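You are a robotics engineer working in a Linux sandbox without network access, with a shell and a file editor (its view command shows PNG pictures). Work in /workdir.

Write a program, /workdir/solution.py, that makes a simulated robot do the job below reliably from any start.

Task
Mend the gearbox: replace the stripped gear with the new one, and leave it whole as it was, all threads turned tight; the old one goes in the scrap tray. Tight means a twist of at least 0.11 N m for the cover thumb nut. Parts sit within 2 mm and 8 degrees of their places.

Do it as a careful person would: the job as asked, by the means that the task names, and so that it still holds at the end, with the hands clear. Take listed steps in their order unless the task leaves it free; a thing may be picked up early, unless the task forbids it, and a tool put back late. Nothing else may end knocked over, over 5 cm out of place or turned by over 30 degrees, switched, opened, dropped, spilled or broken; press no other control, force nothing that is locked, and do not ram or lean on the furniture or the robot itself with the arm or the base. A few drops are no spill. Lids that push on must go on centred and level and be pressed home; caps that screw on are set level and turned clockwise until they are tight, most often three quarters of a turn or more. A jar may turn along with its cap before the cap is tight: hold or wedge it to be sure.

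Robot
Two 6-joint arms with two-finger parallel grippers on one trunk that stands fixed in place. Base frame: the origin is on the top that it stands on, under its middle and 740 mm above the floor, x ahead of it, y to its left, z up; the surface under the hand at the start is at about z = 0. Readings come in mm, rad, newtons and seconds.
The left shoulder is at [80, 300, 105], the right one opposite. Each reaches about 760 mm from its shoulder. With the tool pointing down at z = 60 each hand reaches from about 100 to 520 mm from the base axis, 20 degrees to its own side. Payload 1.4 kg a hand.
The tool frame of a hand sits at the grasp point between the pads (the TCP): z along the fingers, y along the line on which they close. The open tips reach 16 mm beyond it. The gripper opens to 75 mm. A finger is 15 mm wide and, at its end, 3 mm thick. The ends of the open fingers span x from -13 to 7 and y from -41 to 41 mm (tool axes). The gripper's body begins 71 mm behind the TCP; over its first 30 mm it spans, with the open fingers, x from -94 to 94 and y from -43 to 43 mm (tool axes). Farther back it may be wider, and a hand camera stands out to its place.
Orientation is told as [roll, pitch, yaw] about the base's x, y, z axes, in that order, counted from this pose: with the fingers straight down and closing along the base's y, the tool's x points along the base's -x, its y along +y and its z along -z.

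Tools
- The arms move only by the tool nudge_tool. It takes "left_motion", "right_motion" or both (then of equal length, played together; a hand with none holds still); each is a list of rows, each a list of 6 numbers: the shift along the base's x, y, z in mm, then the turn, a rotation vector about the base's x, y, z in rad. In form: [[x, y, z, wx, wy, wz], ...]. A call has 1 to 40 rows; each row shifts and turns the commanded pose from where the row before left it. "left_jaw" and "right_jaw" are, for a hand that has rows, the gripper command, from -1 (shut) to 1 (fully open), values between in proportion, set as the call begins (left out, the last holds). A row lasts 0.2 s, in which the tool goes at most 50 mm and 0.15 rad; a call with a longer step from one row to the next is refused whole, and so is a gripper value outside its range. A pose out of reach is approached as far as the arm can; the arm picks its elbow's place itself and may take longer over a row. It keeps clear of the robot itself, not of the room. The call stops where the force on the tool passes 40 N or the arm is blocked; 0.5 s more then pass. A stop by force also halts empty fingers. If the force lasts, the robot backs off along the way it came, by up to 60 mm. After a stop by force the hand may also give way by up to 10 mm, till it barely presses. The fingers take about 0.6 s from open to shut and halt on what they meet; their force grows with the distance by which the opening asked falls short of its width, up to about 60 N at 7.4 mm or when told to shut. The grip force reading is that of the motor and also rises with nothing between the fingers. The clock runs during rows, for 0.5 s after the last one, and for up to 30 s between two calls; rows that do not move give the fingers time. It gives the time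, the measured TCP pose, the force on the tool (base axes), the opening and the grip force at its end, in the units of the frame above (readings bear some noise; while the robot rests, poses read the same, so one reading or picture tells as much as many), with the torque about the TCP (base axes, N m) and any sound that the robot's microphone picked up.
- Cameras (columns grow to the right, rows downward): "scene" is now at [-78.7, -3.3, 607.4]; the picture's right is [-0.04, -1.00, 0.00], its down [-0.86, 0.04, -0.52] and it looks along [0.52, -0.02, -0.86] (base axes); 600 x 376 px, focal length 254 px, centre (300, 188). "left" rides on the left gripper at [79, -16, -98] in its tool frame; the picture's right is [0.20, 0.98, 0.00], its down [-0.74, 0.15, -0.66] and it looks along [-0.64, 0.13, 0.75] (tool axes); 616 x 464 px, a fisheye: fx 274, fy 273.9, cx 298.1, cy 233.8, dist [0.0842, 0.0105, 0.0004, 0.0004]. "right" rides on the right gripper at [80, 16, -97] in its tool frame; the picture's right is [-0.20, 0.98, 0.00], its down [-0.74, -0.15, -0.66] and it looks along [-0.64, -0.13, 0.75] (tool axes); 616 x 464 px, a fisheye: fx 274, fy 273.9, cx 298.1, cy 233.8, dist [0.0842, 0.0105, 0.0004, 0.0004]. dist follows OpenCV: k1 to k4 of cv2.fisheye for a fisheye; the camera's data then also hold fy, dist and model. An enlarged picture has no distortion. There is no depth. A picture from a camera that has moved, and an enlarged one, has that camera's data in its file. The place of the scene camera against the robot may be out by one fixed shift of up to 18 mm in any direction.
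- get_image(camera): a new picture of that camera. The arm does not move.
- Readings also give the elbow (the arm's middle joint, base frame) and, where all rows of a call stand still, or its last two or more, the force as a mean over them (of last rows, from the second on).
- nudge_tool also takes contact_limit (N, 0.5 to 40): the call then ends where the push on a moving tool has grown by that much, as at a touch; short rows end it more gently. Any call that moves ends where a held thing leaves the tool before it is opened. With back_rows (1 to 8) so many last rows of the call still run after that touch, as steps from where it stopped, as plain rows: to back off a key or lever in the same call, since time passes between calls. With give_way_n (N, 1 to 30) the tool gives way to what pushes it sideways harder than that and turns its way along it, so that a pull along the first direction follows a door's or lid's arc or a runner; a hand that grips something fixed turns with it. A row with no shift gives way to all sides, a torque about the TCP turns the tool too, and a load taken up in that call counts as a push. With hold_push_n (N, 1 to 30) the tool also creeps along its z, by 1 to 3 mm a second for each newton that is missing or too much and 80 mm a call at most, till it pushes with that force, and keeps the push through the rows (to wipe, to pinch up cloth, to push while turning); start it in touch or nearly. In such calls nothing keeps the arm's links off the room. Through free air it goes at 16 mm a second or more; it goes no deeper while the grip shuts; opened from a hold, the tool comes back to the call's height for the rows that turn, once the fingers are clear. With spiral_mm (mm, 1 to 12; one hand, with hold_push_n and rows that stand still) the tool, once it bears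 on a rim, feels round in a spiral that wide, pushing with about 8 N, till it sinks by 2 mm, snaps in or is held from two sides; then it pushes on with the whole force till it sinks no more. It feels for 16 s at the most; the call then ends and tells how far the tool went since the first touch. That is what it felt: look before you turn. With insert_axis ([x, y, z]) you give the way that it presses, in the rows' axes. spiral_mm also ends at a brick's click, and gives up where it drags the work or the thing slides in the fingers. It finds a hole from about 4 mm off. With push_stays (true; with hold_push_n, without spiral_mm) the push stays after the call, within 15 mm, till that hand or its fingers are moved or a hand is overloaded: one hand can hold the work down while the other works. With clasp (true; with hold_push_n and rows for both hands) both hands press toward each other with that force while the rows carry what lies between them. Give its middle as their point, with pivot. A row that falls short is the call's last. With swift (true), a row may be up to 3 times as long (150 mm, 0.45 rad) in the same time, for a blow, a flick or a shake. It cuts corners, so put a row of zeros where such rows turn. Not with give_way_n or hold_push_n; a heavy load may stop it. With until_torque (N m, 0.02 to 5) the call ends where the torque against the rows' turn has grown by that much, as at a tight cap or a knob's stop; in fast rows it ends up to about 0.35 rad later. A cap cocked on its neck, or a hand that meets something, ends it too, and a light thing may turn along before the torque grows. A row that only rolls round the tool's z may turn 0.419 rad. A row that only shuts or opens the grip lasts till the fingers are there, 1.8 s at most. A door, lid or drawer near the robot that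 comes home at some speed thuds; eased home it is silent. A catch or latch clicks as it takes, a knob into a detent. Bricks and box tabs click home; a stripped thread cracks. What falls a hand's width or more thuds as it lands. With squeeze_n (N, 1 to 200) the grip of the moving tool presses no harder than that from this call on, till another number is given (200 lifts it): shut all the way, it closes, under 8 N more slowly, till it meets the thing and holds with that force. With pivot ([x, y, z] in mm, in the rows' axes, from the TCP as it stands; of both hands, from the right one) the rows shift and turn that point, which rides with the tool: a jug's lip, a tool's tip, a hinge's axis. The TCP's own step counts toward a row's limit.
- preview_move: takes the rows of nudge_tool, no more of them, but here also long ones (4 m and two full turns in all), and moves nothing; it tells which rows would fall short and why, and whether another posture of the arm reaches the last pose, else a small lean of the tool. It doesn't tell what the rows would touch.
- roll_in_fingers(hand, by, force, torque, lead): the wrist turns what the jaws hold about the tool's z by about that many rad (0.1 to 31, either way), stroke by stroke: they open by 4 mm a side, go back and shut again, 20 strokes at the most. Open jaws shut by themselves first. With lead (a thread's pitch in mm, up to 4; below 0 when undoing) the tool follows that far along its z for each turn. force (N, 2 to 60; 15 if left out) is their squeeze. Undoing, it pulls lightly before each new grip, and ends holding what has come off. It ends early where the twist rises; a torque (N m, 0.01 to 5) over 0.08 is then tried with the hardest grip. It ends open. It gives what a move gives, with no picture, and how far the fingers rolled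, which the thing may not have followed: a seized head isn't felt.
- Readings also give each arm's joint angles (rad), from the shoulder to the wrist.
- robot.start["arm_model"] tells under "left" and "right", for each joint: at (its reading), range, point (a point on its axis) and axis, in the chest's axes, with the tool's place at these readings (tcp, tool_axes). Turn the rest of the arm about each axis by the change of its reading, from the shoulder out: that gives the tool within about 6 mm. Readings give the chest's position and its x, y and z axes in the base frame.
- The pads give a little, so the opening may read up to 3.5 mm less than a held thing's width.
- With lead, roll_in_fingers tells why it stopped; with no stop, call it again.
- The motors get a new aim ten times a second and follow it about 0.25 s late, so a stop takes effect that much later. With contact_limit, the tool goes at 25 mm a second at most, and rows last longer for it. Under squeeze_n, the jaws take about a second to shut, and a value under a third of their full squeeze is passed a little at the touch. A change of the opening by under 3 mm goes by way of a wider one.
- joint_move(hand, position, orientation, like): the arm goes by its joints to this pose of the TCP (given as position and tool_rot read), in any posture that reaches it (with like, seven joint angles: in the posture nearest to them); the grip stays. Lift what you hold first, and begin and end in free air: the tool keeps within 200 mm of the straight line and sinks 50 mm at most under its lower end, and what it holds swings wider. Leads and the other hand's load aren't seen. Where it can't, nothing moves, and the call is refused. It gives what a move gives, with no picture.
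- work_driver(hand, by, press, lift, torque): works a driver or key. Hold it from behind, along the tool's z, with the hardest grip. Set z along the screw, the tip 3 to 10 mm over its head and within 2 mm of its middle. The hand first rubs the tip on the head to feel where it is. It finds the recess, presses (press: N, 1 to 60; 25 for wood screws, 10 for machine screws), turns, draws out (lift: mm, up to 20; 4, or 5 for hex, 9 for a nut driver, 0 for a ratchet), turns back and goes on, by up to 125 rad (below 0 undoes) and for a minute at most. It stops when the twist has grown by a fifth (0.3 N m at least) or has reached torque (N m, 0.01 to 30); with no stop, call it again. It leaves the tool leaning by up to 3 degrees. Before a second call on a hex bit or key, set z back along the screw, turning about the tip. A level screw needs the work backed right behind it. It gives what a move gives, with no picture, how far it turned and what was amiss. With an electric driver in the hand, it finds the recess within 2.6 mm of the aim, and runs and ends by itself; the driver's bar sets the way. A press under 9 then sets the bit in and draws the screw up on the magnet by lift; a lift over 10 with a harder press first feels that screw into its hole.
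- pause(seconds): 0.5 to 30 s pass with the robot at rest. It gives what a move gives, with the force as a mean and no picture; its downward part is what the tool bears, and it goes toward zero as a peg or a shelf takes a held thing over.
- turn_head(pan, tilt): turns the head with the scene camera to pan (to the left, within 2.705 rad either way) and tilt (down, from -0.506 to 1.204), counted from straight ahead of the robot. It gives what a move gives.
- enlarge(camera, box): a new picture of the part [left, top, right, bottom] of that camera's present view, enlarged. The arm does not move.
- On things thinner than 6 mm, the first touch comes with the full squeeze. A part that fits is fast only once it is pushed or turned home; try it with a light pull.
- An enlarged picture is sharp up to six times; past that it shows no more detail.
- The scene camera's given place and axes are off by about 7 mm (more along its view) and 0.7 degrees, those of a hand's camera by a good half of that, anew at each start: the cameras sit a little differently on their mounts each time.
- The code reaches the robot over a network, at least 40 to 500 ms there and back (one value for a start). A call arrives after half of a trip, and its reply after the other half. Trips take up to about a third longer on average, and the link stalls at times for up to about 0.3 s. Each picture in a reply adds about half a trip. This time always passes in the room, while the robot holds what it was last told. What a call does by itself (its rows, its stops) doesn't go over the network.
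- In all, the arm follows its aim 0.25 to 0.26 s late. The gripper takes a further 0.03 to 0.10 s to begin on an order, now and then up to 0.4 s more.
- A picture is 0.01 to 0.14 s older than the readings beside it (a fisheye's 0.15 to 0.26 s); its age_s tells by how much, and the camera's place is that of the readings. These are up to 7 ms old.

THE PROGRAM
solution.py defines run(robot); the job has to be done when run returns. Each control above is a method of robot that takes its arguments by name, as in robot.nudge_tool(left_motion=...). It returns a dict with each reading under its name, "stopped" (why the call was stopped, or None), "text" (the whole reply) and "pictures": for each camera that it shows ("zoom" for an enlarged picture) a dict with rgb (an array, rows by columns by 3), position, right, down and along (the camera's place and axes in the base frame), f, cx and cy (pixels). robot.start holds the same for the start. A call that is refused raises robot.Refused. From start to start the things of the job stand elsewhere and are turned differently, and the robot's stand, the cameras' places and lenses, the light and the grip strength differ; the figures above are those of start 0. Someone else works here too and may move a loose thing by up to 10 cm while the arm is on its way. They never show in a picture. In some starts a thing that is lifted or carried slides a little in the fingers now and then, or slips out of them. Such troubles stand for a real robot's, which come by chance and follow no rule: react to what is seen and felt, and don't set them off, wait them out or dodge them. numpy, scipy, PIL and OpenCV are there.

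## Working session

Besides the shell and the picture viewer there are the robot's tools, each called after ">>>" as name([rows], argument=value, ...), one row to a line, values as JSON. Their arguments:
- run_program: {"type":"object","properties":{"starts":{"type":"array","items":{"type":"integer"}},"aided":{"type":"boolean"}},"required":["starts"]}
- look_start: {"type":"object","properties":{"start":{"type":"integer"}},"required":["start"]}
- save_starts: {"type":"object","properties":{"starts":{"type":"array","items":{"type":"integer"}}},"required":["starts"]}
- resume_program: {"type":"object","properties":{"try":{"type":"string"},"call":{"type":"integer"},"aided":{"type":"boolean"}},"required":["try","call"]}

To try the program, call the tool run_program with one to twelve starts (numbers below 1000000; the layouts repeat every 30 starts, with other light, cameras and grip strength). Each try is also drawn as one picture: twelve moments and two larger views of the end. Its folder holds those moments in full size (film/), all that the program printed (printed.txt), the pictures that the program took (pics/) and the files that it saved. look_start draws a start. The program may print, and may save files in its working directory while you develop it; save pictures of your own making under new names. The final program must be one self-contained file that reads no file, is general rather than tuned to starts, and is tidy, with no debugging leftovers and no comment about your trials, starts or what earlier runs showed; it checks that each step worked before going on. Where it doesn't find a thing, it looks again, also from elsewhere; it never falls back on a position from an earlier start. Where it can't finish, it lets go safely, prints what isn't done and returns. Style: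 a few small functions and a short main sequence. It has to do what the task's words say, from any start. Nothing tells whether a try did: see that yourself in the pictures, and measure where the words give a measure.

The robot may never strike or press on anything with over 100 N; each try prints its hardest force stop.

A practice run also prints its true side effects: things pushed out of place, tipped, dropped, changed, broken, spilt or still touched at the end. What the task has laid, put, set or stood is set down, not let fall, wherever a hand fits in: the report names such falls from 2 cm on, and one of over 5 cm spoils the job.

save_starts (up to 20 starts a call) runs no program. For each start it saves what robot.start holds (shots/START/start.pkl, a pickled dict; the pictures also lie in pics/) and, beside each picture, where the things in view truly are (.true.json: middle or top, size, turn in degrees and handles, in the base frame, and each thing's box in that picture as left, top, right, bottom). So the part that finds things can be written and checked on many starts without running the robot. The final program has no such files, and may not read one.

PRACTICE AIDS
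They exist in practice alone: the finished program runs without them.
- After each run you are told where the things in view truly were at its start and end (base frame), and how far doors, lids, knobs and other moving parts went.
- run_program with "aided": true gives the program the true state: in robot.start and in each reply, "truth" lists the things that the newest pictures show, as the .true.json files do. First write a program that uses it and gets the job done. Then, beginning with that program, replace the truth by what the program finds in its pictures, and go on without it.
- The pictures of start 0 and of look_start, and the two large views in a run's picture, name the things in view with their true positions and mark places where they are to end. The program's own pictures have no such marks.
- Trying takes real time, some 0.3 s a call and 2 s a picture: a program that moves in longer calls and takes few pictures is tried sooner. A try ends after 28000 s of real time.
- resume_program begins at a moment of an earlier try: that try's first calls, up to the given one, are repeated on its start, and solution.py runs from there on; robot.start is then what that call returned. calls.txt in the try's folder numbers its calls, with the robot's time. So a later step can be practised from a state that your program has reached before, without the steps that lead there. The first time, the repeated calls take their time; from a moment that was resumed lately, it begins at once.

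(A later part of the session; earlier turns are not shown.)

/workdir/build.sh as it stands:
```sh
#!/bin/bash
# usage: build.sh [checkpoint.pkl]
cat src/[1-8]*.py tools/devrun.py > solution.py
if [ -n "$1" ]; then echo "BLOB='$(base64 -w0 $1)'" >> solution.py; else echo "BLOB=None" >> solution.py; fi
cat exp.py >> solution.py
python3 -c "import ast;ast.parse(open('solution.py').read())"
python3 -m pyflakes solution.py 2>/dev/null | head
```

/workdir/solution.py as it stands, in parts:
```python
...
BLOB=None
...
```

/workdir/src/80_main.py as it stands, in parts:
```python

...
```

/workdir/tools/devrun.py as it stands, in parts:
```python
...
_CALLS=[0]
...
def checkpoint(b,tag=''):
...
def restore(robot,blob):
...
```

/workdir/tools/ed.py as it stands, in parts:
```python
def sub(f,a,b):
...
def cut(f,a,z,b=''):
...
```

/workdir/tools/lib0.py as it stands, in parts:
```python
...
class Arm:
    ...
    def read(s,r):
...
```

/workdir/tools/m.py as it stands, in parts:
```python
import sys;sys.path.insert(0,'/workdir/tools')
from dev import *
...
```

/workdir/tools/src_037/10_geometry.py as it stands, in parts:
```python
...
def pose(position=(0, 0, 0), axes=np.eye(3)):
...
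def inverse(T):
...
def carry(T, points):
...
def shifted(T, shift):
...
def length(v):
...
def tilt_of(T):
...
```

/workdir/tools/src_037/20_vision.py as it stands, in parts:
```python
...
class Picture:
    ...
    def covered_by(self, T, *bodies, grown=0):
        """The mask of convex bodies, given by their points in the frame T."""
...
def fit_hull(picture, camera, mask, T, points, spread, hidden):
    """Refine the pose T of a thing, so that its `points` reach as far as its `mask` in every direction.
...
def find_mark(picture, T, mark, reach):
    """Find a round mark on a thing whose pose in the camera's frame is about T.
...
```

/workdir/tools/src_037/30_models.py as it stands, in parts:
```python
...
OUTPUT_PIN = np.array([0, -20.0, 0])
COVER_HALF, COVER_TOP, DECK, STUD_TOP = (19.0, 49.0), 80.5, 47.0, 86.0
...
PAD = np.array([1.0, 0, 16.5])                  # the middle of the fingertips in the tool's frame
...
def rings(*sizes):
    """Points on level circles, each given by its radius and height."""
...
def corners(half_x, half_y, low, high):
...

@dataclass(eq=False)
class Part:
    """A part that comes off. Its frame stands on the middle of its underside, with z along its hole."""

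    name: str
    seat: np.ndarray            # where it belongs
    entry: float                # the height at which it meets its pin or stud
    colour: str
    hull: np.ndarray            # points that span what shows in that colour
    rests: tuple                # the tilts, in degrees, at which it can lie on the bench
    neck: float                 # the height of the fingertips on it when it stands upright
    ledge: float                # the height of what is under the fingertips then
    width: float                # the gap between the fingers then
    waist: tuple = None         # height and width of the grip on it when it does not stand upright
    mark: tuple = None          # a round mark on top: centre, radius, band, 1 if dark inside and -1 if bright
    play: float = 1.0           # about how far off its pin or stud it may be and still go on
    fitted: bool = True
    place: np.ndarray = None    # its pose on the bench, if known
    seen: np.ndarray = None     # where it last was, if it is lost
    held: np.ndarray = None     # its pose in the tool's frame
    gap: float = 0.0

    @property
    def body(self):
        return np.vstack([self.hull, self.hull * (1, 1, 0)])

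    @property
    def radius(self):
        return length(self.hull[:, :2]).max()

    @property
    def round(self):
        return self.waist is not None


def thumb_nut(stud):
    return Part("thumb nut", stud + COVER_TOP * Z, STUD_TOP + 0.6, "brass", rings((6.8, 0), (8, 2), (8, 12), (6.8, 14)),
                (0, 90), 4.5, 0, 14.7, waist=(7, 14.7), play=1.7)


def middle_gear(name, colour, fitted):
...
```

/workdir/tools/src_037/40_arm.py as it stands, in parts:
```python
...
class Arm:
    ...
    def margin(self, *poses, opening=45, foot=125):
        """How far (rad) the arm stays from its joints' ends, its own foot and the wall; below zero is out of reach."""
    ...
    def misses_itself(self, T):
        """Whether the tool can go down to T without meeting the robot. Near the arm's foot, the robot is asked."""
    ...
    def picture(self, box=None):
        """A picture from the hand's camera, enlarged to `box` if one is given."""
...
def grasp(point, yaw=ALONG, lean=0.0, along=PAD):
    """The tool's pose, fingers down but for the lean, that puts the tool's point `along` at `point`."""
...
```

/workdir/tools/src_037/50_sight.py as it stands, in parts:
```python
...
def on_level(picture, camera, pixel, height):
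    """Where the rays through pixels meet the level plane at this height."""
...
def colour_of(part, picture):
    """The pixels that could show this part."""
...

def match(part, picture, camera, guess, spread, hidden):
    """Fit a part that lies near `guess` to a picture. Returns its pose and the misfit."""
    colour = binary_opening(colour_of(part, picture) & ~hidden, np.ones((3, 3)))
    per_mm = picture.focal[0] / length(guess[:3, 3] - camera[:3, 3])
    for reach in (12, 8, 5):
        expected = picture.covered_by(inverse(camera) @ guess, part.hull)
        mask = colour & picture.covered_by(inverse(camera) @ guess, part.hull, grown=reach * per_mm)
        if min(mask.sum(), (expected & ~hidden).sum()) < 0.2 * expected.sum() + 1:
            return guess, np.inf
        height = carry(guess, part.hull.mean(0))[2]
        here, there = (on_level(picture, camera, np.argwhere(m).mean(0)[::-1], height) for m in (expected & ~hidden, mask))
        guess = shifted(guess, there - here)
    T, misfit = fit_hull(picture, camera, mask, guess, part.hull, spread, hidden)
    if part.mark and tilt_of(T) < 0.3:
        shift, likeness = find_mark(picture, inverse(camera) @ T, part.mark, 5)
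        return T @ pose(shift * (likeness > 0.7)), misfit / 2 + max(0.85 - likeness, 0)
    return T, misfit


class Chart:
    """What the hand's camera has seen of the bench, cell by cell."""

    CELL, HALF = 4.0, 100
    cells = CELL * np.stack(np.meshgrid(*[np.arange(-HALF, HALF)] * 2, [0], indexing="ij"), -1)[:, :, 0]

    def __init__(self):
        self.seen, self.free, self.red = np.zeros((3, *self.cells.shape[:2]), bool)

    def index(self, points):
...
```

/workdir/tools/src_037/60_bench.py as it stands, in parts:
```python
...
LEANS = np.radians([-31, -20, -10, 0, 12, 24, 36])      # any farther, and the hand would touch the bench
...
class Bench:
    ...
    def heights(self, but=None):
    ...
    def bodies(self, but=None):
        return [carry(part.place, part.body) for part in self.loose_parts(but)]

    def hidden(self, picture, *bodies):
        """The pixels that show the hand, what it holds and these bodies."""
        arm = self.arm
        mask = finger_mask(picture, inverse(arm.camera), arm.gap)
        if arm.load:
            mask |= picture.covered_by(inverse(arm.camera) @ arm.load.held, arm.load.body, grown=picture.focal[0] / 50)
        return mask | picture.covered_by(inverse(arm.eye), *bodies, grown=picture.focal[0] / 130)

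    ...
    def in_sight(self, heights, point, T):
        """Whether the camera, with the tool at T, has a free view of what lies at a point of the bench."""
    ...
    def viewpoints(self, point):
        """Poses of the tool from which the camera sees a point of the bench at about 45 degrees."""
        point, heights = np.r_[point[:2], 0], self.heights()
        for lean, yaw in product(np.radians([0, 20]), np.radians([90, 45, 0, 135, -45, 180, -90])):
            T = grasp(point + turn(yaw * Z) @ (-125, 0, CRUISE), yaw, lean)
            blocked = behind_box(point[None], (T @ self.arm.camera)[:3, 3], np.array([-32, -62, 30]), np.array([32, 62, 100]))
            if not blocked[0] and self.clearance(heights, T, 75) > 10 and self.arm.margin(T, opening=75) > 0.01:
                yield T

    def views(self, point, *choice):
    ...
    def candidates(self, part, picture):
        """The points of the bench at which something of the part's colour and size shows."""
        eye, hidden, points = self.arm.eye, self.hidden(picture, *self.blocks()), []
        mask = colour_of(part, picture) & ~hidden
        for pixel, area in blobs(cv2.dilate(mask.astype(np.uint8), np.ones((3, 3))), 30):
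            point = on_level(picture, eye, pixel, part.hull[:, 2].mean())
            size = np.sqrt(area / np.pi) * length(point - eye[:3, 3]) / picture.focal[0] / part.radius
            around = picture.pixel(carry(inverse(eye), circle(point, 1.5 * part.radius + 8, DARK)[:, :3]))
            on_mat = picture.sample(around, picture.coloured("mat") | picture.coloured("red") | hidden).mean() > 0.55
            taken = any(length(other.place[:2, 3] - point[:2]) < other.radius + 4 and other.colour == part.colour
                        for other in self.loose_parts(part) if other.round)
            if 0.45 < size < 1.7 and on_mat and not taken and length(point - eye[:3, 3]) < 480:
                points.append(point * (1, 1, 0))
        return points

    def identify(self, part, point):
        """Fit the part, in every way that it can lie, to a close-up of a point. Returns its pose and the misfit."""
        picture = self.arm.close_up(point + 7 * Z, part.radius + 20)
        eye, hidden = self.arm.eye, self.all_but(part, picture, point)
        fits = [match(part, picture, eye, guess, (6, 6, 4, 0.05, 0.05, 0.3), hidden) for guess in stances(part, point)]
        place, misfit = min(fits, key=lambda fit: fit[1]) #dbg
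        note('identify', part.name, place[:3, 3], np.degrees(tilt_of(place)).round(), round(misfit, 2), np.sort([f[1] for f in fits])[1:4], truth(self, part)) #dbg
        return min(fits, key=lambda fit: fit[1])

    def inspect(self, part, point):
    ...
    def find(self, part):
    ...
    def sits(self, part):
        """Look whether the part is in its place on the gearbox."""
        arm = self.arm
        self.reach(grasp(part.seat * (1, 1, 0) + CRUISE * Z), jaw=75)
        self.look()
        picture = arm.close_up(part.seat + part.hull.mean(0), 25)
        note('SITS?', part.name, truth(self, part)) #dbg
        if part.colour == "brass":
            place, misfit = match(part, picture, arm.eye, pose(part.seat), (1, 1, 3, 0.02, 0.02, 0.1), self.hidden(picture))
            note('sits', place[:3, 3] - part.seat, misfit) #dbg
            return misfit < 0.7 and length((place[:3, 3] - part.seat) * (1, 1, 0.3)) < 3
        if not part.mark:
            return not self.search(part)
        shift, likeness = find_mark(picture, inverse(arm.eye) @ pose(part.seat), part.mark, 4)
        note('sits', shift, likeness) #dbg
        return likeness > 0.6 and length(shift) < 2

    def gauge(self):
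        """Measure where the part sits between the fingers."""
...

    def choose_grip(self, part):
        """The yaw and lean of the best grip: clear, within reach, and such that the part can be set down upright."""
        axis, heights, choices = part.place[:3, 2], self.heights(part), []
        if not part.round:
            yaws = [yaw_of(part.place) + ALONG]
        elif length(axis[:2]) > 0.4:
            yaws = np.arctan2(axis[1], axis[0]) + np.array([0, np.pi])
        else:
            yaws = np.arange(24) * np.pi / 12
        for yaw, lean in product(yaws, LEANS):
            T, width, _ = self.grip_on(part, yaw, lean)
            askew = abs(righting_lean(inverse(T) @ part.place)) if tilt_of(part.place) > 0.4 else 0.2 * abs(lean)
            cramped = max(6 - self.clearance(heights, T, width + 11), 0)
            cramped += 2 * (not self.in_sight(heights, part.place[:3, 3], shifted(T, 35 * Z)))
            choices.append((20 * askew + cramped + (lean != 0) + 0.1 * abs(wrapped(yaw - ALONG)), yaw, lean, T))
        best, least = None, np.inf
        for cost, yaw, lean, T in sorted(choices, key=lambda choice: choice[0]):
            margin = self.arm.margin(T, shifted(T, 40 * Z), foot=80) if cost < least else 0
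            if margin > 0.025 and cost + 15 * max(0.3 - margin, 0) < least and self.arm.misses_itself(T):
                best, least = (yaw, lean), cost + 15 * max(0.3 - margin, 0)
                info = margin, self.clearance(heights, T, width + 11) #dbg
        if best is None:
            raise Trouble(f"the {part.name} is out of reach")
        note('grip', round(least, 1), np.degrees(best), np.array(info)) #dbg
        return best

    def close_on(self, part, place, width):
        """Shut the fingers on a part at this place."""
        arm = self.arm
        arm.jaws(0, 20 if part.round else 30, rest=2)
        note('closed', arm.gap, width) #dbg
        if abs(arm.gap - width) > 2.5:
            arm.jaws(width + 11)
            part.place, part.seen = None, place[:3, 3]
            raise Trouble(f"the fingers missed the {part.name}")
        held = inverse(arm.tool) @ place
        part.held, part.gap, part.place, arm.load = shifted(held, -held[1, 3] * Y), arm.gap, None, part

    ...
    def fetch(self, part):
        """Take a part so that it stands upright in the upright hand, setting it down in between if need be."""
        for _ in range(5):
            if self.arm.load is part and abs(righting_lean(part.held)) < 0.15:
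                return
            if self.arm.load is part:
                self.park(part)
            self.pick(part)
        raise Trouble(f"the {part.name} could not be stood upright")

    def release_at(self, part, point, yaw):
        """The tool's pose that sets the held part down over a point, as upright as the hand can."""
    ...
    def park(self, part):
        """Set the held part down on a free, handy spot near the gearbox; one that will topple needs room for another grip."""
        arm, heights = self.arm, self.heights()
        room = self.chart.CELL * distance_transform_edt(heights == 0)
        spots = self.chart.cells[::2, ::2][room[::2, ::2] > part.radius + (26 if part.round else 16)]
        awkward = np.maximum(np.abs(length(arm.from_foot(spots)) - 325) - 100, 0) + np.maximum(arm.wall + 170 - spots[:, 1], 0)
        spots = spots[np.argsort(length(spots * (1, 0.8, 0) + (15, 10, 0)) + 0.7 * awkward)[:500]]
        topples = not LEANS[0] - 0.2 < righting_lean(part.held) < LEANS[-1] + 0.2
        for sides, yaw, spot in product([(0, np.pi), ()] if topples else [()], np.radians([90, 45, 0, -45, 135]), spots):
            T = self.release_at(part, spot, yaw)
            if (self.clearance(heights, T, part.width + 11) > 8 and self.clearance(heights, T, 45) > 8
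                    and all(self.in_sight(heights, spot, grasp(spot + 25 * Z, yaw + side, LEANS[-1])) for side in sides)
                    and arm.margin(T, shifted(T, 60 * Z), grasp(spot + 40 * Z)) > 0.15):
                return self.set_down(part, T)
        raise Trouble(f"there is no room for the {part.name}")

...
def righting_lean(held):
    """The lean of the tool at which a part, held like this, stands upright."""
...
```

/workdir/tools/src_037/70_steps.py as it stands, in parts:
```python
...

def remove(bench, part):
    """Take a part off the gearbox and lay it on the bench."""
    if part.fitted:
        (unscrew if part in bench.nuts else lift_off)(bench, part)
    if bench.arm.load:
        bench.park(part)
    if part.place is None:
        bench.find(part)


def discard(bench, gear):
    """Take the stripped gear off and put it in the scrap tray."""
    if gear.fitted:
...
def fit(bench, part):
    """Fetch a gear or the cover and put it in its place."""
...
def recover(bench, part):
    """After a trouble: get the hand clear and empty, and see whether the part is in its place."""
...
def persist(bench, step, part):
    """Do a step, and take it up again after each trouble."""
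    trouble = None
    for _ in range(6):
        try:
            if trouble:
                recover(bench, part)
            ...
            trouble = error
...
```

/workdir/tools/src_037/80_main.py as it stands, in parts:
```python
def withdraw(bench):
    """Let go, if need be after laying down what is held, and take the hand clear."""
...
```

View /workdir/view/a.png

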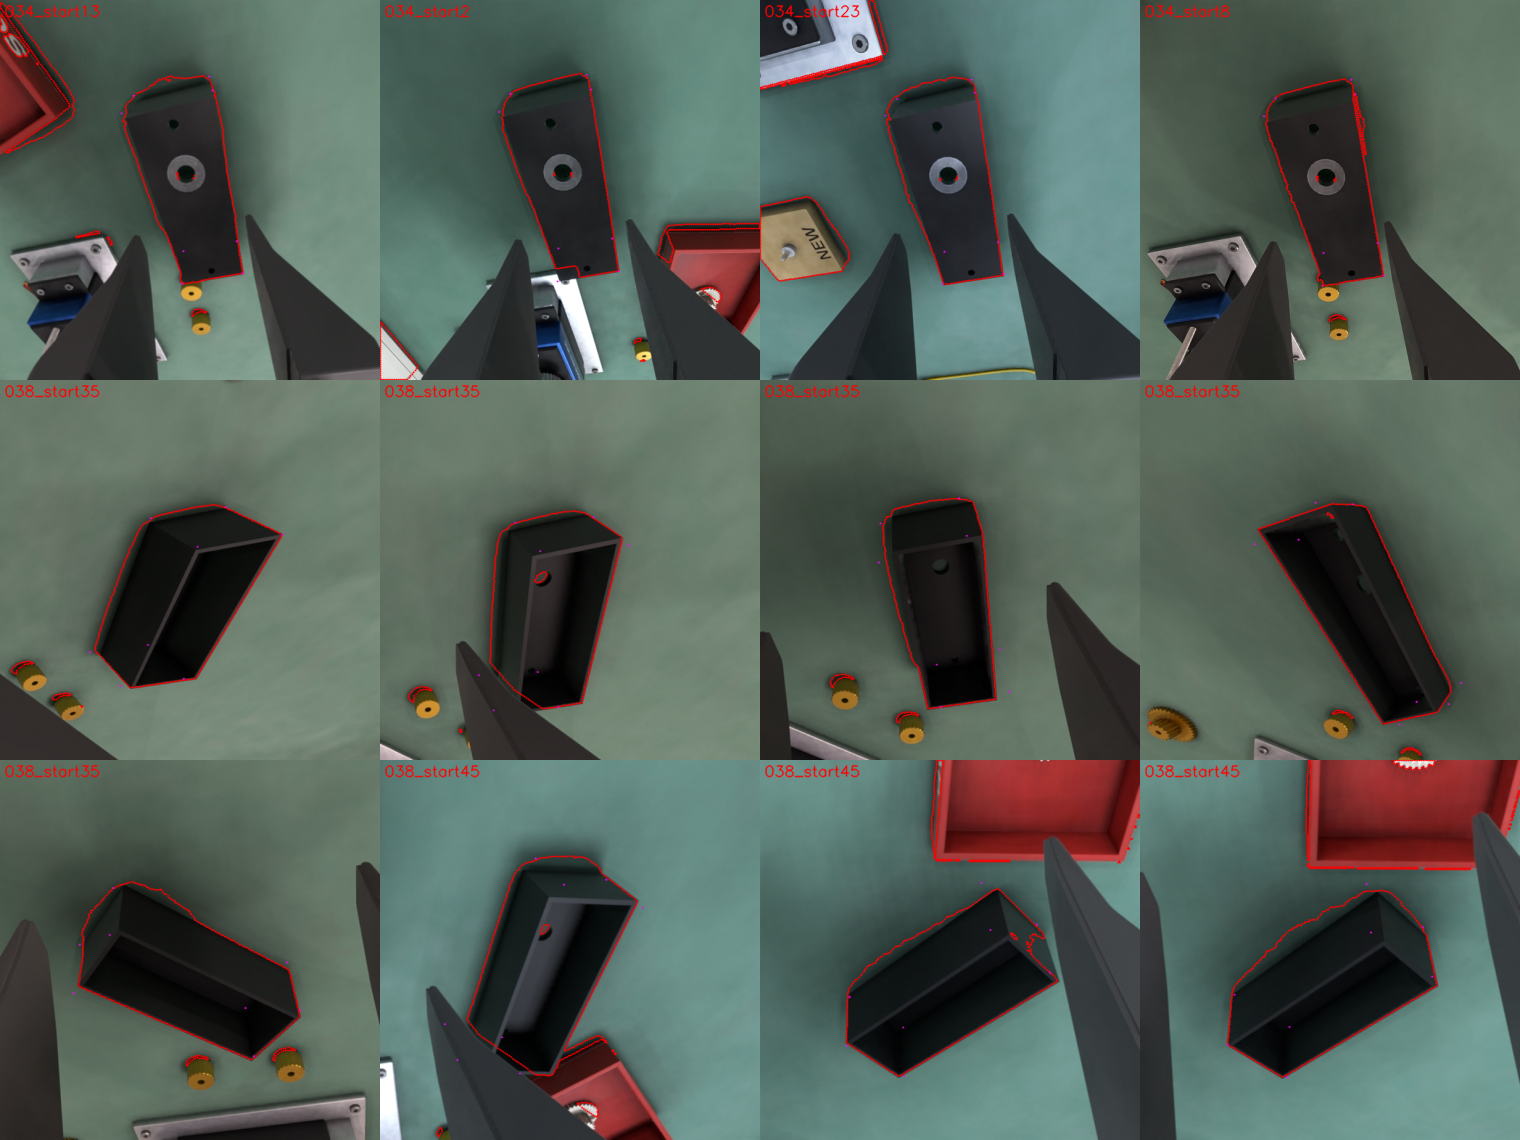

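```bash
cd /workdir; cat > /tmp/e.py <<'E'
import sys;sys.path.insert(0,'/workdir/tools')
from ed import *
cut(m,'@dataclass(eq=False)',None,'''@dataclass(eq=False)
class Part:
    """A part that comes off. Its frame stands on the middle of its underside, with z along its hole."""

    name: str
    seat: np.ndarray            # where it belongs
    entry: float                # the height at which it meets its pin or stud
    colour: str
    hull: np.ndarray            # points that span it
    rests: tuple                # the tilts, in degrees, at which it can lie on the bench
    neck: float                 # the height of the fingertips on it when it stands upright
    ledge: float                # the height of what is under the fingertips then
    width: float                # the gap between the fingers then
    waist: float = None         # the height on it of the grip when it does not stand upright
    mirror: float = 0.0         # the height up to which its upright sides mirror the mat
    mark: tuple = None          # a round mark on top: centre, radius, band, 1 if dark inside and -1 if bright
    play: float = 1.0           # about how far off its pin or stud it may be and still go on
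    fitted: bool = True
    place: np.ndarray = None    # its pose on the bench, if known
    seen: np.ndarray = None     # where it last was, if it is lost
    held: np.ndarray = None     # its pose in the tool's frame
    gap: float = 0.0

    @property
    def face(self):
        """The points that span what shows in its own colour when it stands upright."""
        return self.hull[self.hull[:, 2] >= self.mirror]

    @property
    def radius(self):
        return length(self.hull[:, :2]).max()

    @property
    def round(self):
        return self.waist is not None


def thumb_nut(stud):
    return Part("thumb nut", stud + COVER_TOP * Z, STUD_TOP + 0.6, "brass", rings((4.2, 0), (8, 3.7), (8, 13.4), (7.4, 14)),
                (0, 42, 90, 180), 4.5, 0, 14.7, waist=8.5, play=1.7)


def middle_gear(name, colour, fitted):
    return Part(name, np.array([0, -1.3, 55]), 70, colour, rings((13.45, 0), (13.45, 4), (7.05, 14)),
                (0, 124, 180), 5.5, 4, 10.4, waist=2, fitted=fitted)


def output_gear():
    return Part("output gear", OUTPUT_PIN + 59 * Z, 73.8, "other", rings((13.45, 0), (13.45, 6), (6.5, 17), (4, 27.3)),
                (0, 114), 7.5, 6, 12.4, waist=3, mirror=6, mark=(27.3 * Z, 1.33, 1.3, 1))


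def gear_cover():
    return Part("cover", DECK * Z, 57.2, "other", corners(*COVER_HALF, 0, 33.5),
                (0,), 17, 0, 37.6, mirror=33.5, mark=(OUTPUT_PIN + 33.5 * Z, 9, 3, -1))
''')
import re
for f in(si,b):
    s=open(f).read()
    s=s.replace('part.hull','part.face').replace('part.body','part.hull').replace('load.body','load.hull')
    open(f,'w').write(s)
sub(si,'''            body = part.hull @ axes.T
            yield pose(np.r_[point[:2] - (body.min(0) + body.max(0))[:2] / 2, point[2] - body[:, 2].min()], axes)''',
'''            hull = part.hull @ axes.T
            yield pose(np.r_[point[:2] - (hull.min(0) + hull.max(0))[:2] / 2, point[2] - hull[:, 2].min()], axes)''')
cut(si,'def match(','class Chart','''def match(part, picture, camera, guess, spread, hidden):
    """Fit a part that lies near `guess` to a picture. Returns its pose and the misfit."""
    colour = binary_opening(colour_of(part, picture) & ~hidden, np.ones((3, 3)))
    per_mm = picture.focal[0] / length(guess[:3, 3] - camera[:3, 3])
    points = part.face if tilt_of(guess) < 0.4 else part.hull
    for reach in (12, 8, 5):
        expected = picture.covered_by(inverse(camera) @ guess, points)
        mask = colour & picture.covered_by(inverse(camera) @ guess, points, grown=reach * per_mm)
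        if min(mask.sum(), (expected & ~hidden).sum()) < 0.2 * expected.sum() + 1:
            return guess, np.inf
        height = carry(guess, points.mean(0))[2]
        here, there = (on_level(picture, camera, np.argwhere(m).mean(0)[::-1], height) for m in (expected & ~hidden, mask))
        guess = shifted(guess, there - here)
    T, misfit = fit_hull(picture, camera, mask, guess, points, spread, hidden)
    if part.mark and tilt_of(T) < 0.3:
        shift, likeness = find_mark(picture, inverse(camera) @ T, part.mark, 5)
        return T @ pose(shift * (likeness > 0.7)), misfit / 2 + max(0.85 - likeness, 0)
    return T, misfit


def bore_shows(part, picture, T):
    """How clearly, from 0 to 1, the hole shows in that end of a round part which faces the camera."""
    end = part.hull[:, 2].max() * (inverse(T)[2, 3] > part.hull[:, 2].mean())
    return find_mark(picture, T, (end * Z, 2.05, 1.5, 1), 1.0)[1] if part.colour == "brass" else 0


''')
sub(si,'''            body = carry(part.place, part.hull)
            outline = cv2.convexHull(np.column_stack(self.index(body)[::-1]).astype(np.int32))
            cv2.fillConvexPoly(heights, outline, body[:, 2].max())''','''            hull = carry(part.place, part.hull)
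            outline = cv2.convexHull(np.column_stack(self.index(hull)[::-1]).astype(np.int32))
            cv2.fillConvexPoly(heights, outline, hull[:, 2].max())''')
sub(b,'''        place, misfit = min(fits, key=lambda fit: fit[1]) #dbg
''','''        place, misfit = min(fits, key=lambda fit: fit[1] - 0.15 * bore_shows(part, picture, inverse(eye) @ fit[0])) #dbg
''')
sub(b,'''        return min(fits, key=lambda fit: fit[1])
''','''        return min(fits, key=lambda fit: fit[1] - 0.15 * bore_shows(part, picture, inverse(eye) @ fit[0]))
''')
sub(b,'''self.arm.margin(T, opening=75) > 0.01:
                yield T''','''self.arm.margin(T, opening=75) > 0.01:
                if self.arm.misses_itself(T):
                    yield T''')
cut(b,'        floor = carry(part.place, part.hull)[:, 2].min()','    def choose_grip','''        hull, T = carry(part.place, part.hull), grasp(carry(part.place, part.waist * Z), yaw, lean, PAD - 4.5 * Z)
        across = carry(inverse(T), hull)[:, 1]
        return T @ pose((across.max() + across.min()) / 2 * Y), 0.9 * np.ptp(across), hull[:, 2].min()

''')
sub(b,'np.array([0, np.pi])','np.arange(4) * np.pi / 2')
sub(b,'askew = abs(righting_lean(inverse(T) @ part.place)) if','askew = np.arccos(-T[:3, 2] @ axis) if')
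sub(b,'''shifted(held, -held[1, 3] * Y)''','''shifted(held, -carry(held, part.hull.mean(0))[1] * Y)''')
sub(b,'''        return misfit < 0.7

    def pick''','''        return misfit < 0.7 or not self.in_sight(self.heights(part), part.place[:3, 3], arm.tool)

    def pick''')
sub(b,'''        for _ in range(5):
            if self.arm.load is part and abs(righting_lean(part.held)) < 0.15:''','''        for _ in range(6):
            if self.arm.load is part and part.held[2, 2] < -np.cos(0.15):''')
sub(b,'topples = not LEANS[0] - 0.2 < righting_lean(part.held) < LEANS[-1] + 0.2','topples = tilt_of(self.release_at(part, 0 * Z, 0) @ part.held) > 0.2')
sub(st if 'def remove' in open(st).read() else ma,'''    if bench.arm.load:
        bench.park(part)
    if part.place is None:
        bench.find(part)
''','''    if bench.arm.load:
        bench.park(part)
    if part.place is None:
        bench.find(part)
    if part.place[2, 3] > DECK:
        bench.pick(part)
        remove(bench, part)
''')
E
python3 /tmp/e.py; diff -r tools/src_037 src | grep -c '^[<>]'; grep -n "\.face\|\.hull" src/60_bench.py src/70_steps.py src/80_main.py | cut -c1-190; for s in 30 32 43 48; do echo == $s; ls runs/038_start$s/cp*; grep -n "DROP\|TROUBLE\|CHECKPOINT" runs/038_start$s/notes.txt | head -14 | cut -c1-150; done
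```

```text
102
src/60_bench.py:56:        return [carry(part.place, part.hull) for part in self.loose_parts(but)]
src/60_bench.py:63:            mask |= picture.covered_by(inverse(arm.camera) @ arm.load.held, arm.load.hull, grown=picture.focal[0] / 50)
src/60_bench.py:162:            point = on_level(picture, eye, pixel, part.face[:, 2].mean())
src/60_bench.py:229:        picture = arm.close_up(part.seat + part.face.mean(0), 25)
src/60_bench.py:244:        picture = arm.close_up(carry(arm.tool @ part.held, part.face.mean(0)), 22) if part.round else arm.picture(WIDE_VIEW)
src/60_bench.py:255:            near = picture.covered_by(seen, part.face, grown=picture.focal[0] / 30)
src/60_bench.py:257:            plain, slid, tipped = (fit_hull(picture, arm.camera, mask, part.held, part.face, (3, 0.2, z, 0.005, tilt, 0.001), hidden)
src/60_bench.py:270:        hull, T = carry(part.place, part.hull), grasp(carry(part.place, part.waist * Z), yaw, lean, PAD - 4.5 * Z)
src/60_bench.py:310:        part.held, part.gap, part.place, arm.load = shifted(held, -carry(held, part.hull.mean(0))[1] * Y), arm.gap, None, part
src/60_bench.py:316:        self.reach(shifted(T, (carry(part.place, part.hull)[:, 2].max() + 24 - carry(T, PAD)[2]) * Z), jaw=max(width + 11, 45))
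src/60_bench.py:317:        picture = arm.close_up(carry(part.place, part.face.mean(0)), part.radius + 15)
src/60_bench.py:340:        arm.move(shifted(touch, (part.hull[:, 2].max() + 8) * Z), jaw=width + 11)
src/60_bench.py:341:        arm.settle(shifted(touch, (part.hull[:, 2].max() + 5) * Z), 1.0, 2)
src/60_bench.py:371:        lowest = min(carry(T @ part.held, part.hull)[:, 2].min(), carry(T, hand_points(0))[:, 2].min())
== 30
runs/038_start30/cp137.pkl
runs/038_start30/cp154.pkl
runs/038_start30/cp170.pkl
runs/038_start30/cp191.pkl
runs/038_start30/cp284.pkl
runs/038_start30/cp319.pkl
runs/038_start30/cp391.pkl
runs/038_start30/cp521.pkl
runs/038_start30/cp71.pkl
38:[71] CHECKPOINT remove thumb nut t 190.7 real 01:11:16
67:[124] DROP thumb nut 0.09 [ -3.45  41.87 107.26]
68:[126] TROUBLE remove the thumb nut slipped out of the fingers TRUE [-15  43  88]t43 [-81 -19   7]t0
77:[137] CHECKPOINT remove thumb nut t 361.6 real 01:14:40
82:[154] CHECKPOINT remove cover t 400.7 real 01:15:11
87:[170] CHECKPOINT remove output gear t 430.3 real 01:15:44
94:[191] CHECKPOINT discard stripped gear t 464.4 real 01:16:25
142:[284] CHECKPOINT fit new gear t 607.5 real 01:21:14
159:[319] CHECKPOINT fit output gear t 658.4 real 01:22:36
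197:[391] CHECKPOINT fit cover t 758.7 real 01:25:44
202:[404] DROP thumb nut 0.09 [-75.9  -20.27 106.52]
204:[406] TROUBLE fasten the thumb nut slipped out of the fingers TRUE [-16  43  88]t43 [-76 -19   7]t0
273:[521] CHECKPOINT fasten thumb nut t 1053.8 real 01:31:42
285:[542] TROUBLE fasten the fingers missed the thumb nut TRUE [-16  43  88]t43 [  0 -42  87]t0
== 32
runs/038_start32/cp137.pkl
runs/038_start32/cp156.pkl
runs/038_start32/cp176.pkl
runs/038_start32/cp236.pkl
runs/038_start32/cp331.pkl
runs/038_start32/cp375.pkl
runs/038_start32/cp406.pkl
runs/038_start32/cp490.pkl
runs/038_start32/cp67.pkl
38:[67] CHECKPOINT remove thumb nut t 173.7 real 01:10:41
67:[111] DROP thumb nut 0.41 [ 33.04  18.24 109.  ]
69:[113] TROUBLE remove the thumb nut slipped out of the fingers TRUE [54 26  7]t90 [-82  39   7]t0
83:[137] CHECKPOINT remove thumb nut t 355.5 real 01:14:45
88:[156] CHECKPOINT remove cover t 390.6 real 01:15:19
92:[166] DROP output gear 0.96 [-76.05  84.61 101.56]
94:[168] TROUBLE remove the output gear slipped out of the fingers TRUE [-76  86  14]t0
99:[176] CHECKPOINT remove output gear t 422.4 real 01:16:03
103:[184] DROP stripped gear 0.83 [-112.15  -31.68  108.21]
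105:[186] TROUBLE discard the stripped gear slipped out of the fingers TRUE [-111  -32   11]t0
121:[236] CHECKPOINT discard stripped gear t 525.5 real 01:18:17
168:[331] CHECKPOINT fit new gear t 647.8 real 01:22:43
190:[375] CHECKPOINT fit output gear t 705.8 real 01:24:15
206:[406] CHECKPOINT fit cover t 748.2 real 01:25:23
== 43
runs/038_start43/cp138.pkl
runs/038_start43/cp155.pkl
runs/038_start43/cp81.pkl
37:[65] DROP thumb nut 0.74 [-58.98 -22.67 109.53]
39:[67] TROUBLE remove the thumb nut slipped out of the fingers TRUE [ 0 42 87]t0 [-59 -25   7]t0
49:[81] CHECKPOINT remove thumb nut t 190.8 real 01:11:18
79:[138] CHECKPOINT remove thumb nut t 348.2 real 01:14:12
84:[155] CHECKPOINT remove cover t 374.9 real 01:14:39
88:[164] DROP output gear 0.45 [-35.74  16.76  99.7 ]
89:[166] TROUBLE remove the output gear slipped out of the fingers TRUE [-76 -38   8]t113
156:[290] TROUBLE remove the output gear was not found TRUE 
229:[422] TROUBLE remove the output gear was not found TRUE 
305:[557] TROUBLE remove the output gear was not found TRUE 
378:[689] TROUBLE remove the output gear was not found TRUE 
453:[823] TROUBLE remove the output gear was not found TRUE 
== 48
runs/038_start48/cp147.pkl
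runs/038_start48/cp166.pkl
runs/038_start48/cp291.pkl
runs/038_start48/cp311.pkl
runs/038_start48/cp379.pkl
runs/038_start48/cp70.pkl
36:[70] CHECKPOINT remove thumb nut t 190.1 real 01:10:55
65:[123] DROP thumb nut 0.48 [-37.05  35.77 110.64]
67:[125] TROUBLE remove the thumb nut slipped out of the fingers TRUE [-86  34   7]t0 [-81 -17   7]t0
79:[147] CHECKPOINT remove thumb nut t 391.6 real 01:15:06
84:[166] CHECKPOINT remove cover t 430.7 real 01:15:44
88:[176] DROP output gear 0.51 [-37.21  35.69 101.98]
90:[178] TROUBLE remove the output gear slipped out of the fingers TRUE [-47  62   9]t114
157:[291] CHECKPOINT remove output gear t 749.7 real 01:26:08
164:[311] CHECKPOINT discard stripped gear t 788.5 real 01:26:52
173:[332] DROP new gear 0.07 [ 55.52  73.23 105.6 ]
175:[334] TROUBLE fit the new gear slipped out of the fingers TRUE [57 76  7]t0
196:[379] CHECKPOINT fit new gear t 906.4 real 01:29:29
273:[518] TROUBLE fit the output gear was not found TRUE [-47  62   9]t114
406:[758] TROUBLE fit the output gear was not where it had been seen TRUE [-47  62   9]t114
```

```bash
cd /workdir; cat > tools/mkres.sh <<'E'
#!/bin/bash
# usage: mkres.sh cp.pkl call part step
cat > exp.py <<X
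@guarded
def run(robot):
    b=restore(robot,BLOB);_CALLS[0]=$2;a=b.arm;a.goal,a.lead,a.load=a.q,np.zeros(6),None
    part=$3
    part.fitted=False;part.place=None;part.seen=carry(a.tool,PAD)
    recover(b,part)
    persist(b,$4,part)
    checkpoint(b,'found')
    def upright(b,part):
        b.fetch(part);b.gauge();b.park(part)
    persist(b,upright,part)
    withdraw(b)
X
./build.sh $1
E
chmod +x tools/mkres.sh; tools/mkres.sh runs/038_start43/cp155.pkl 166 b.output remove; sed -n 160,170p runs/038_start43/calls.txt | cut -c1-160
```

```text
160 382.9 s nudge_tool
161 383.7 s nudge_tool
162 385.9 s nudge_tool
163 389.2 s nudge_tool
164 390.8 s nudge_tool
165 392.6 s nudge_tool
166 395.2 s nudge_tool
167 396.9 s nudge_tool
168 398.3 s nudge_tool
169 400.3 s nudge_tool
170 400.4 s enlarge
```

>>> resume_program(try="038_start43", call=166, aided=true)

```text
start 43: the program ran to its end; ended at 2103 s after 868 calls; force stops 0; side effects: none; picture: runs/039_start43/film.png
truly, at the start (base frame, mm): new gear middle [281.0, 47.0, 7.0], turned 160.0 degrees; steel output gear middle [337.0, -128.0, 73.0], turned -90.0 degrees; gear cover middle [337.0, -108.0, 64.0], turned -90.0 degrees; cover thumb nut middle [337.0, -66.0, 87.0], turned -90.0 degrees; cover thumb nut middle [337.0, -150.0, 87.0], turned -90.0 degrees; scrap tray top [335.0, -295.0, 4.0], turned -75.0 degrees; yellow signal plug middle [415.0, 289.0, 5.0], turned -90.0 degrees; white signal plug middle [415.0, 335.0, 5.0], turned -90.0 degrees; yellow signal plug middle [415.0, 245.0, 5.0], turned -90.0 degrees; scrap tray middle [335.0, -295.0, 11.0], turned -75.0 degrees; white signal plug middle [415.0, 379.0, 5.0], turned -90.0 degrees; yellow signal lead middle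 [314.0, 267.0, 2.0]; white signal lead middle [314.0, 357.0, 2.0]; red signal plug middle [415.0, 425.0, 5.0], turned -90.0 degrees; spare gear block middle [397.0, 52.0, 12.0], turned -90.0 degrees; wiring chart middle [646.0, 492.0, 133.0], turned -90.0 degrees
truly, at the end (base frame, mm): black first gear middle [337.0, -91.0, 57.0], turned -90.0 degrees; new gear middle [281.0, 47.0, 7.0], turned 160.0 degrees; steel output gear middle [303.0, -92.0, 19.0], turned -90.0 degrees; gear cover middle [232.0, -198.0, 17.0], turned -90.0 degrees; cover thumb nut middle [259.0, -92.0, 7.0], turned -100.0 degrees; cover thumb nut middle [279.0, -134.0, 7.0], turned -83.0 degrees; stripped gear middle [337.0, -109.0, 62.0], turned -90.0 degrees; scrap tray top [335.0, -295.0, 4.0], turned -75.0 degrees; white signal lead middle [314.0, 357.0, 2.0]; yellow signal lead middle [314.0, 267.0, 2.0]; spare gear block middle [397.0, 52.0, 12.0], turned -90.0 degrees; white signal plug middle [415.0, 335.0, 5.0], turned -90.0 degrees; white signal plug middle [415.0, 379.0, 5.0], turned -90.0 degrees; yellow signal plug middle [415.0, 289.0, 5.0], turned -90.0 degrees; red signal plug middle [415.0, 425.0, 5.0], turned -90.0 degrees; yellow signal plug middle [415.0, 245.0, 5.0], turned -90.0 degrees
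```

```bash
cd /workdir; head -45 runs/039_start43/notes.txt | cut -c1-190; grep TROUBLE runs/039_start43/notes.txt
```

```text
[170] look 0.68 [-0.69  1.47 -0.19 -0.04  0.11  0.39]
[171] SITS? output gear TRUE [-34  16  19]t0
[171] sits [ 2.27 -0.76  0.  ] 0.589386065317115
[175] identify output gear [-26.47  29.22  15.9 ] 114.0 0.85 [inf inf inf] TRUE [-34  16  19]t0
[180] identify output gear [   1.26 -169.98    0.  ] 0.0 inf [inf inf inf] TRUE [-34  16  19]t0
[181] identify output gear [-56.83 -30.67   0.  ] 0.0 inf [inf inf inf] TRUE [-34  16  19]t0
[182] identify output gear [ 36.73 -47.49   0.  ] 0.0 inf [inf inf inf] TRUE [-34  16  19]t0
[183] identify output gear [-76.45   9.82   0.  ] 0.0 inf [inf inf inf] TRUE [-34  16  19]t0
[184] identify output gear [-33.3   21.49   0.  ] 0.0 inf [inf inf inf] TRUE [-34  16  19]t0
[185] identify output gear [-54.92 135.24   0.  ] 0.0 inf [inf inf inf] TRUE [-34  16  19]t0
[188] identify output gear [-62.29 -24.36   0.  ] 0.0 inf [inf inf inf] TRUE [-34  16  19]t0
[189] identify output gear [-81.74  15.91   0.  ] 0.0 inf [inf inf inf] TRUE [-34  16  19]t0
[190] identify output gear [-48.82  15.75   0.  ] 0.0 inf [inf inf inf] TRUE [-34  16  19]t0
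[191] identify output gear [-60.46 142.37   0.  ] 0.0 inf [inf inf inf] TRUE [-34  16  19]t0
[192] identify output gear [-91.77 348.65   0.  ] 0.0 inf [inf inf inf] TRUE [-34  16  19]t0
[193] identify output gear [-83.66 445.28  12.62] 109.0 1.41 [1.59 2.08 2.38] TRUE [-34  16  19]t0
[196] identify output gear [-82.76  10.62   0.  ] 0.0 inf [inf inf inf] TRUE [-34  16  19]t0
[197] identify output gear [-65.22 138.34   0.  ] 0.0 inf [inf inf inf] TRUE [-34  16  19]t0
[198] identify output gear [170.65 -83.34   6.39] 0.0 2.67 [3.31 3.5  3.62] TRUE [-34  16  19]t0
[201] identify output gear [-61.62 -31.09   0.  ] 0.0 inf [inf inf inf] TRUE [-34  16  19]t0
[202] identify output gear [-81.67   8.78   0.  ] 0.0 inf [inf inf inf] TRUE [-34  16  19]t0
[203] identify output gear [-48.36   8.47   0.  ] 0.0 inf [inf inf inf] TRUE [-34  16  19]t0
[204] identify output gear [-62.53 134.41   0.  ] 0.0 inf [inf inf inf] TRUE [-34  16  19]t0
[207] identify output gear [  18.04 -171.67    0.  ] 0.0 inf [inf inf inf] TRUE [-34  16  19]t0
[208] identify output gear [-56.03 -29.47   0.  ] 0.0 inf [inf inf inf] TRUE [-34  16  19]t0
[209] identify output gear [-76.14  12.19   0.  ] 0.0 inf [inf inf inf] TRUE [-34  16  19]t0
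[210] identify output gear [-34.3   10.88  14.64] 113.0 0.6 [0.6  0.6  0.92] TRUE [-34  16  19]t0
[211] identify output gear [ 37.84 -42.69   0.  ] 0.0 inf [inf inf inf] TRUE [-34  16  19]t0
[212] identify output gear [-54.75 139.98   0.  ] 0.0 inf [inf inf inf] TRUE [-34  16  19]t0
[213] identify output gear [ 41.78 158.44  16.35] 114.0 2.11 [2.64 3.05 3.64] TRUE [-34  16  19]t0
[216] identify output gear [-33.62  13.38  12.69] 113.0 0.53 [0.99 1.24  inf] TRUE [-34  16  19]t0
[221] identify output gear [-47.83 146.02   0.  ] 0.0 inf [inf inf inf] TRUE [-34  16  19]t0
[222] identify output gear [-71.74 339.42   0.  ] 0.0 inf [inf inf inf] TRUE [-34  16  19]t0
[223] identify output gear [ 25.41 443.92  22.2 ] 114.0 2.78 [2.91 2.91 3.02] TRUE [-34  16  19]t0
[226] identify output gear [-61.24 -25.17   0.  ] 0.0 inf [inf inf inf] TRUE [-34  16  19]t0
[227] identify output gear [-81.   15.3   0. ] 0.0 inf [inf inf inf] TRUE [-34  16  19]t0
[228] identify output gear [-30.2   28.29  15.68] 114.0 0.68 [0.77  inf  inf] TRUE [-34  16  19]t0
[229] identify output gear [-62.48 144.78   0.  ] 0.0 inf [inf inf inf] TRUE [-34  16  19]t0
[230] identify output gear [-47.45 328.67   0.  ] 0.0 inf [inf inf inf] TRUE [-34  16  19]t0
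[233] identify output gear [-42.67   7.97   0.  ] 0.0 inf [inf inf inf] TRUE [-34  16  19]t0
[238] identify output gear [-77.58  10.58   0.  ] 0.0 inf [inf inf inf] TRUE [-34  16  19]t0
[239] identify output gear [-58.12 -29.38   0.  ] 0.0 inf [inf inf inf] TRUE [-34  16  19]t0
[240] identify output gear [ -11.55 -185.73    0.  ] 0.0 inf [inf inf inf] TRUE [-34  16  19]t0
[241] identify output gear [ 42.31 167.87  15.47] 118.0 1.67 [1.83 1.88 1.9 ] TRUE [-34  16  19]t0
[242] identify output gear [ 34.23 -46.91   0.  ] 0.0 inf [inf inf inf] TRUE [-34  16  19]t0
[310] TROUBLE remove the output gear was not found TRUE [-34  16  19]t0
[449] TROUBLE remove the output gear was not found TRUE [-34  16  19]t0
[597] TROUBLE remove the output gear was not found TRUE [-34  16  19]t0
[742] TROUBLE remove the output gear was not found TRUE [-34  16  19]t0
[886] TROUBLE remove the output gear was not found TRUE [-34  16  19]t0
[1034] TROUBLE remove the output gear was not found TRUE [-34  16  19]t0
```

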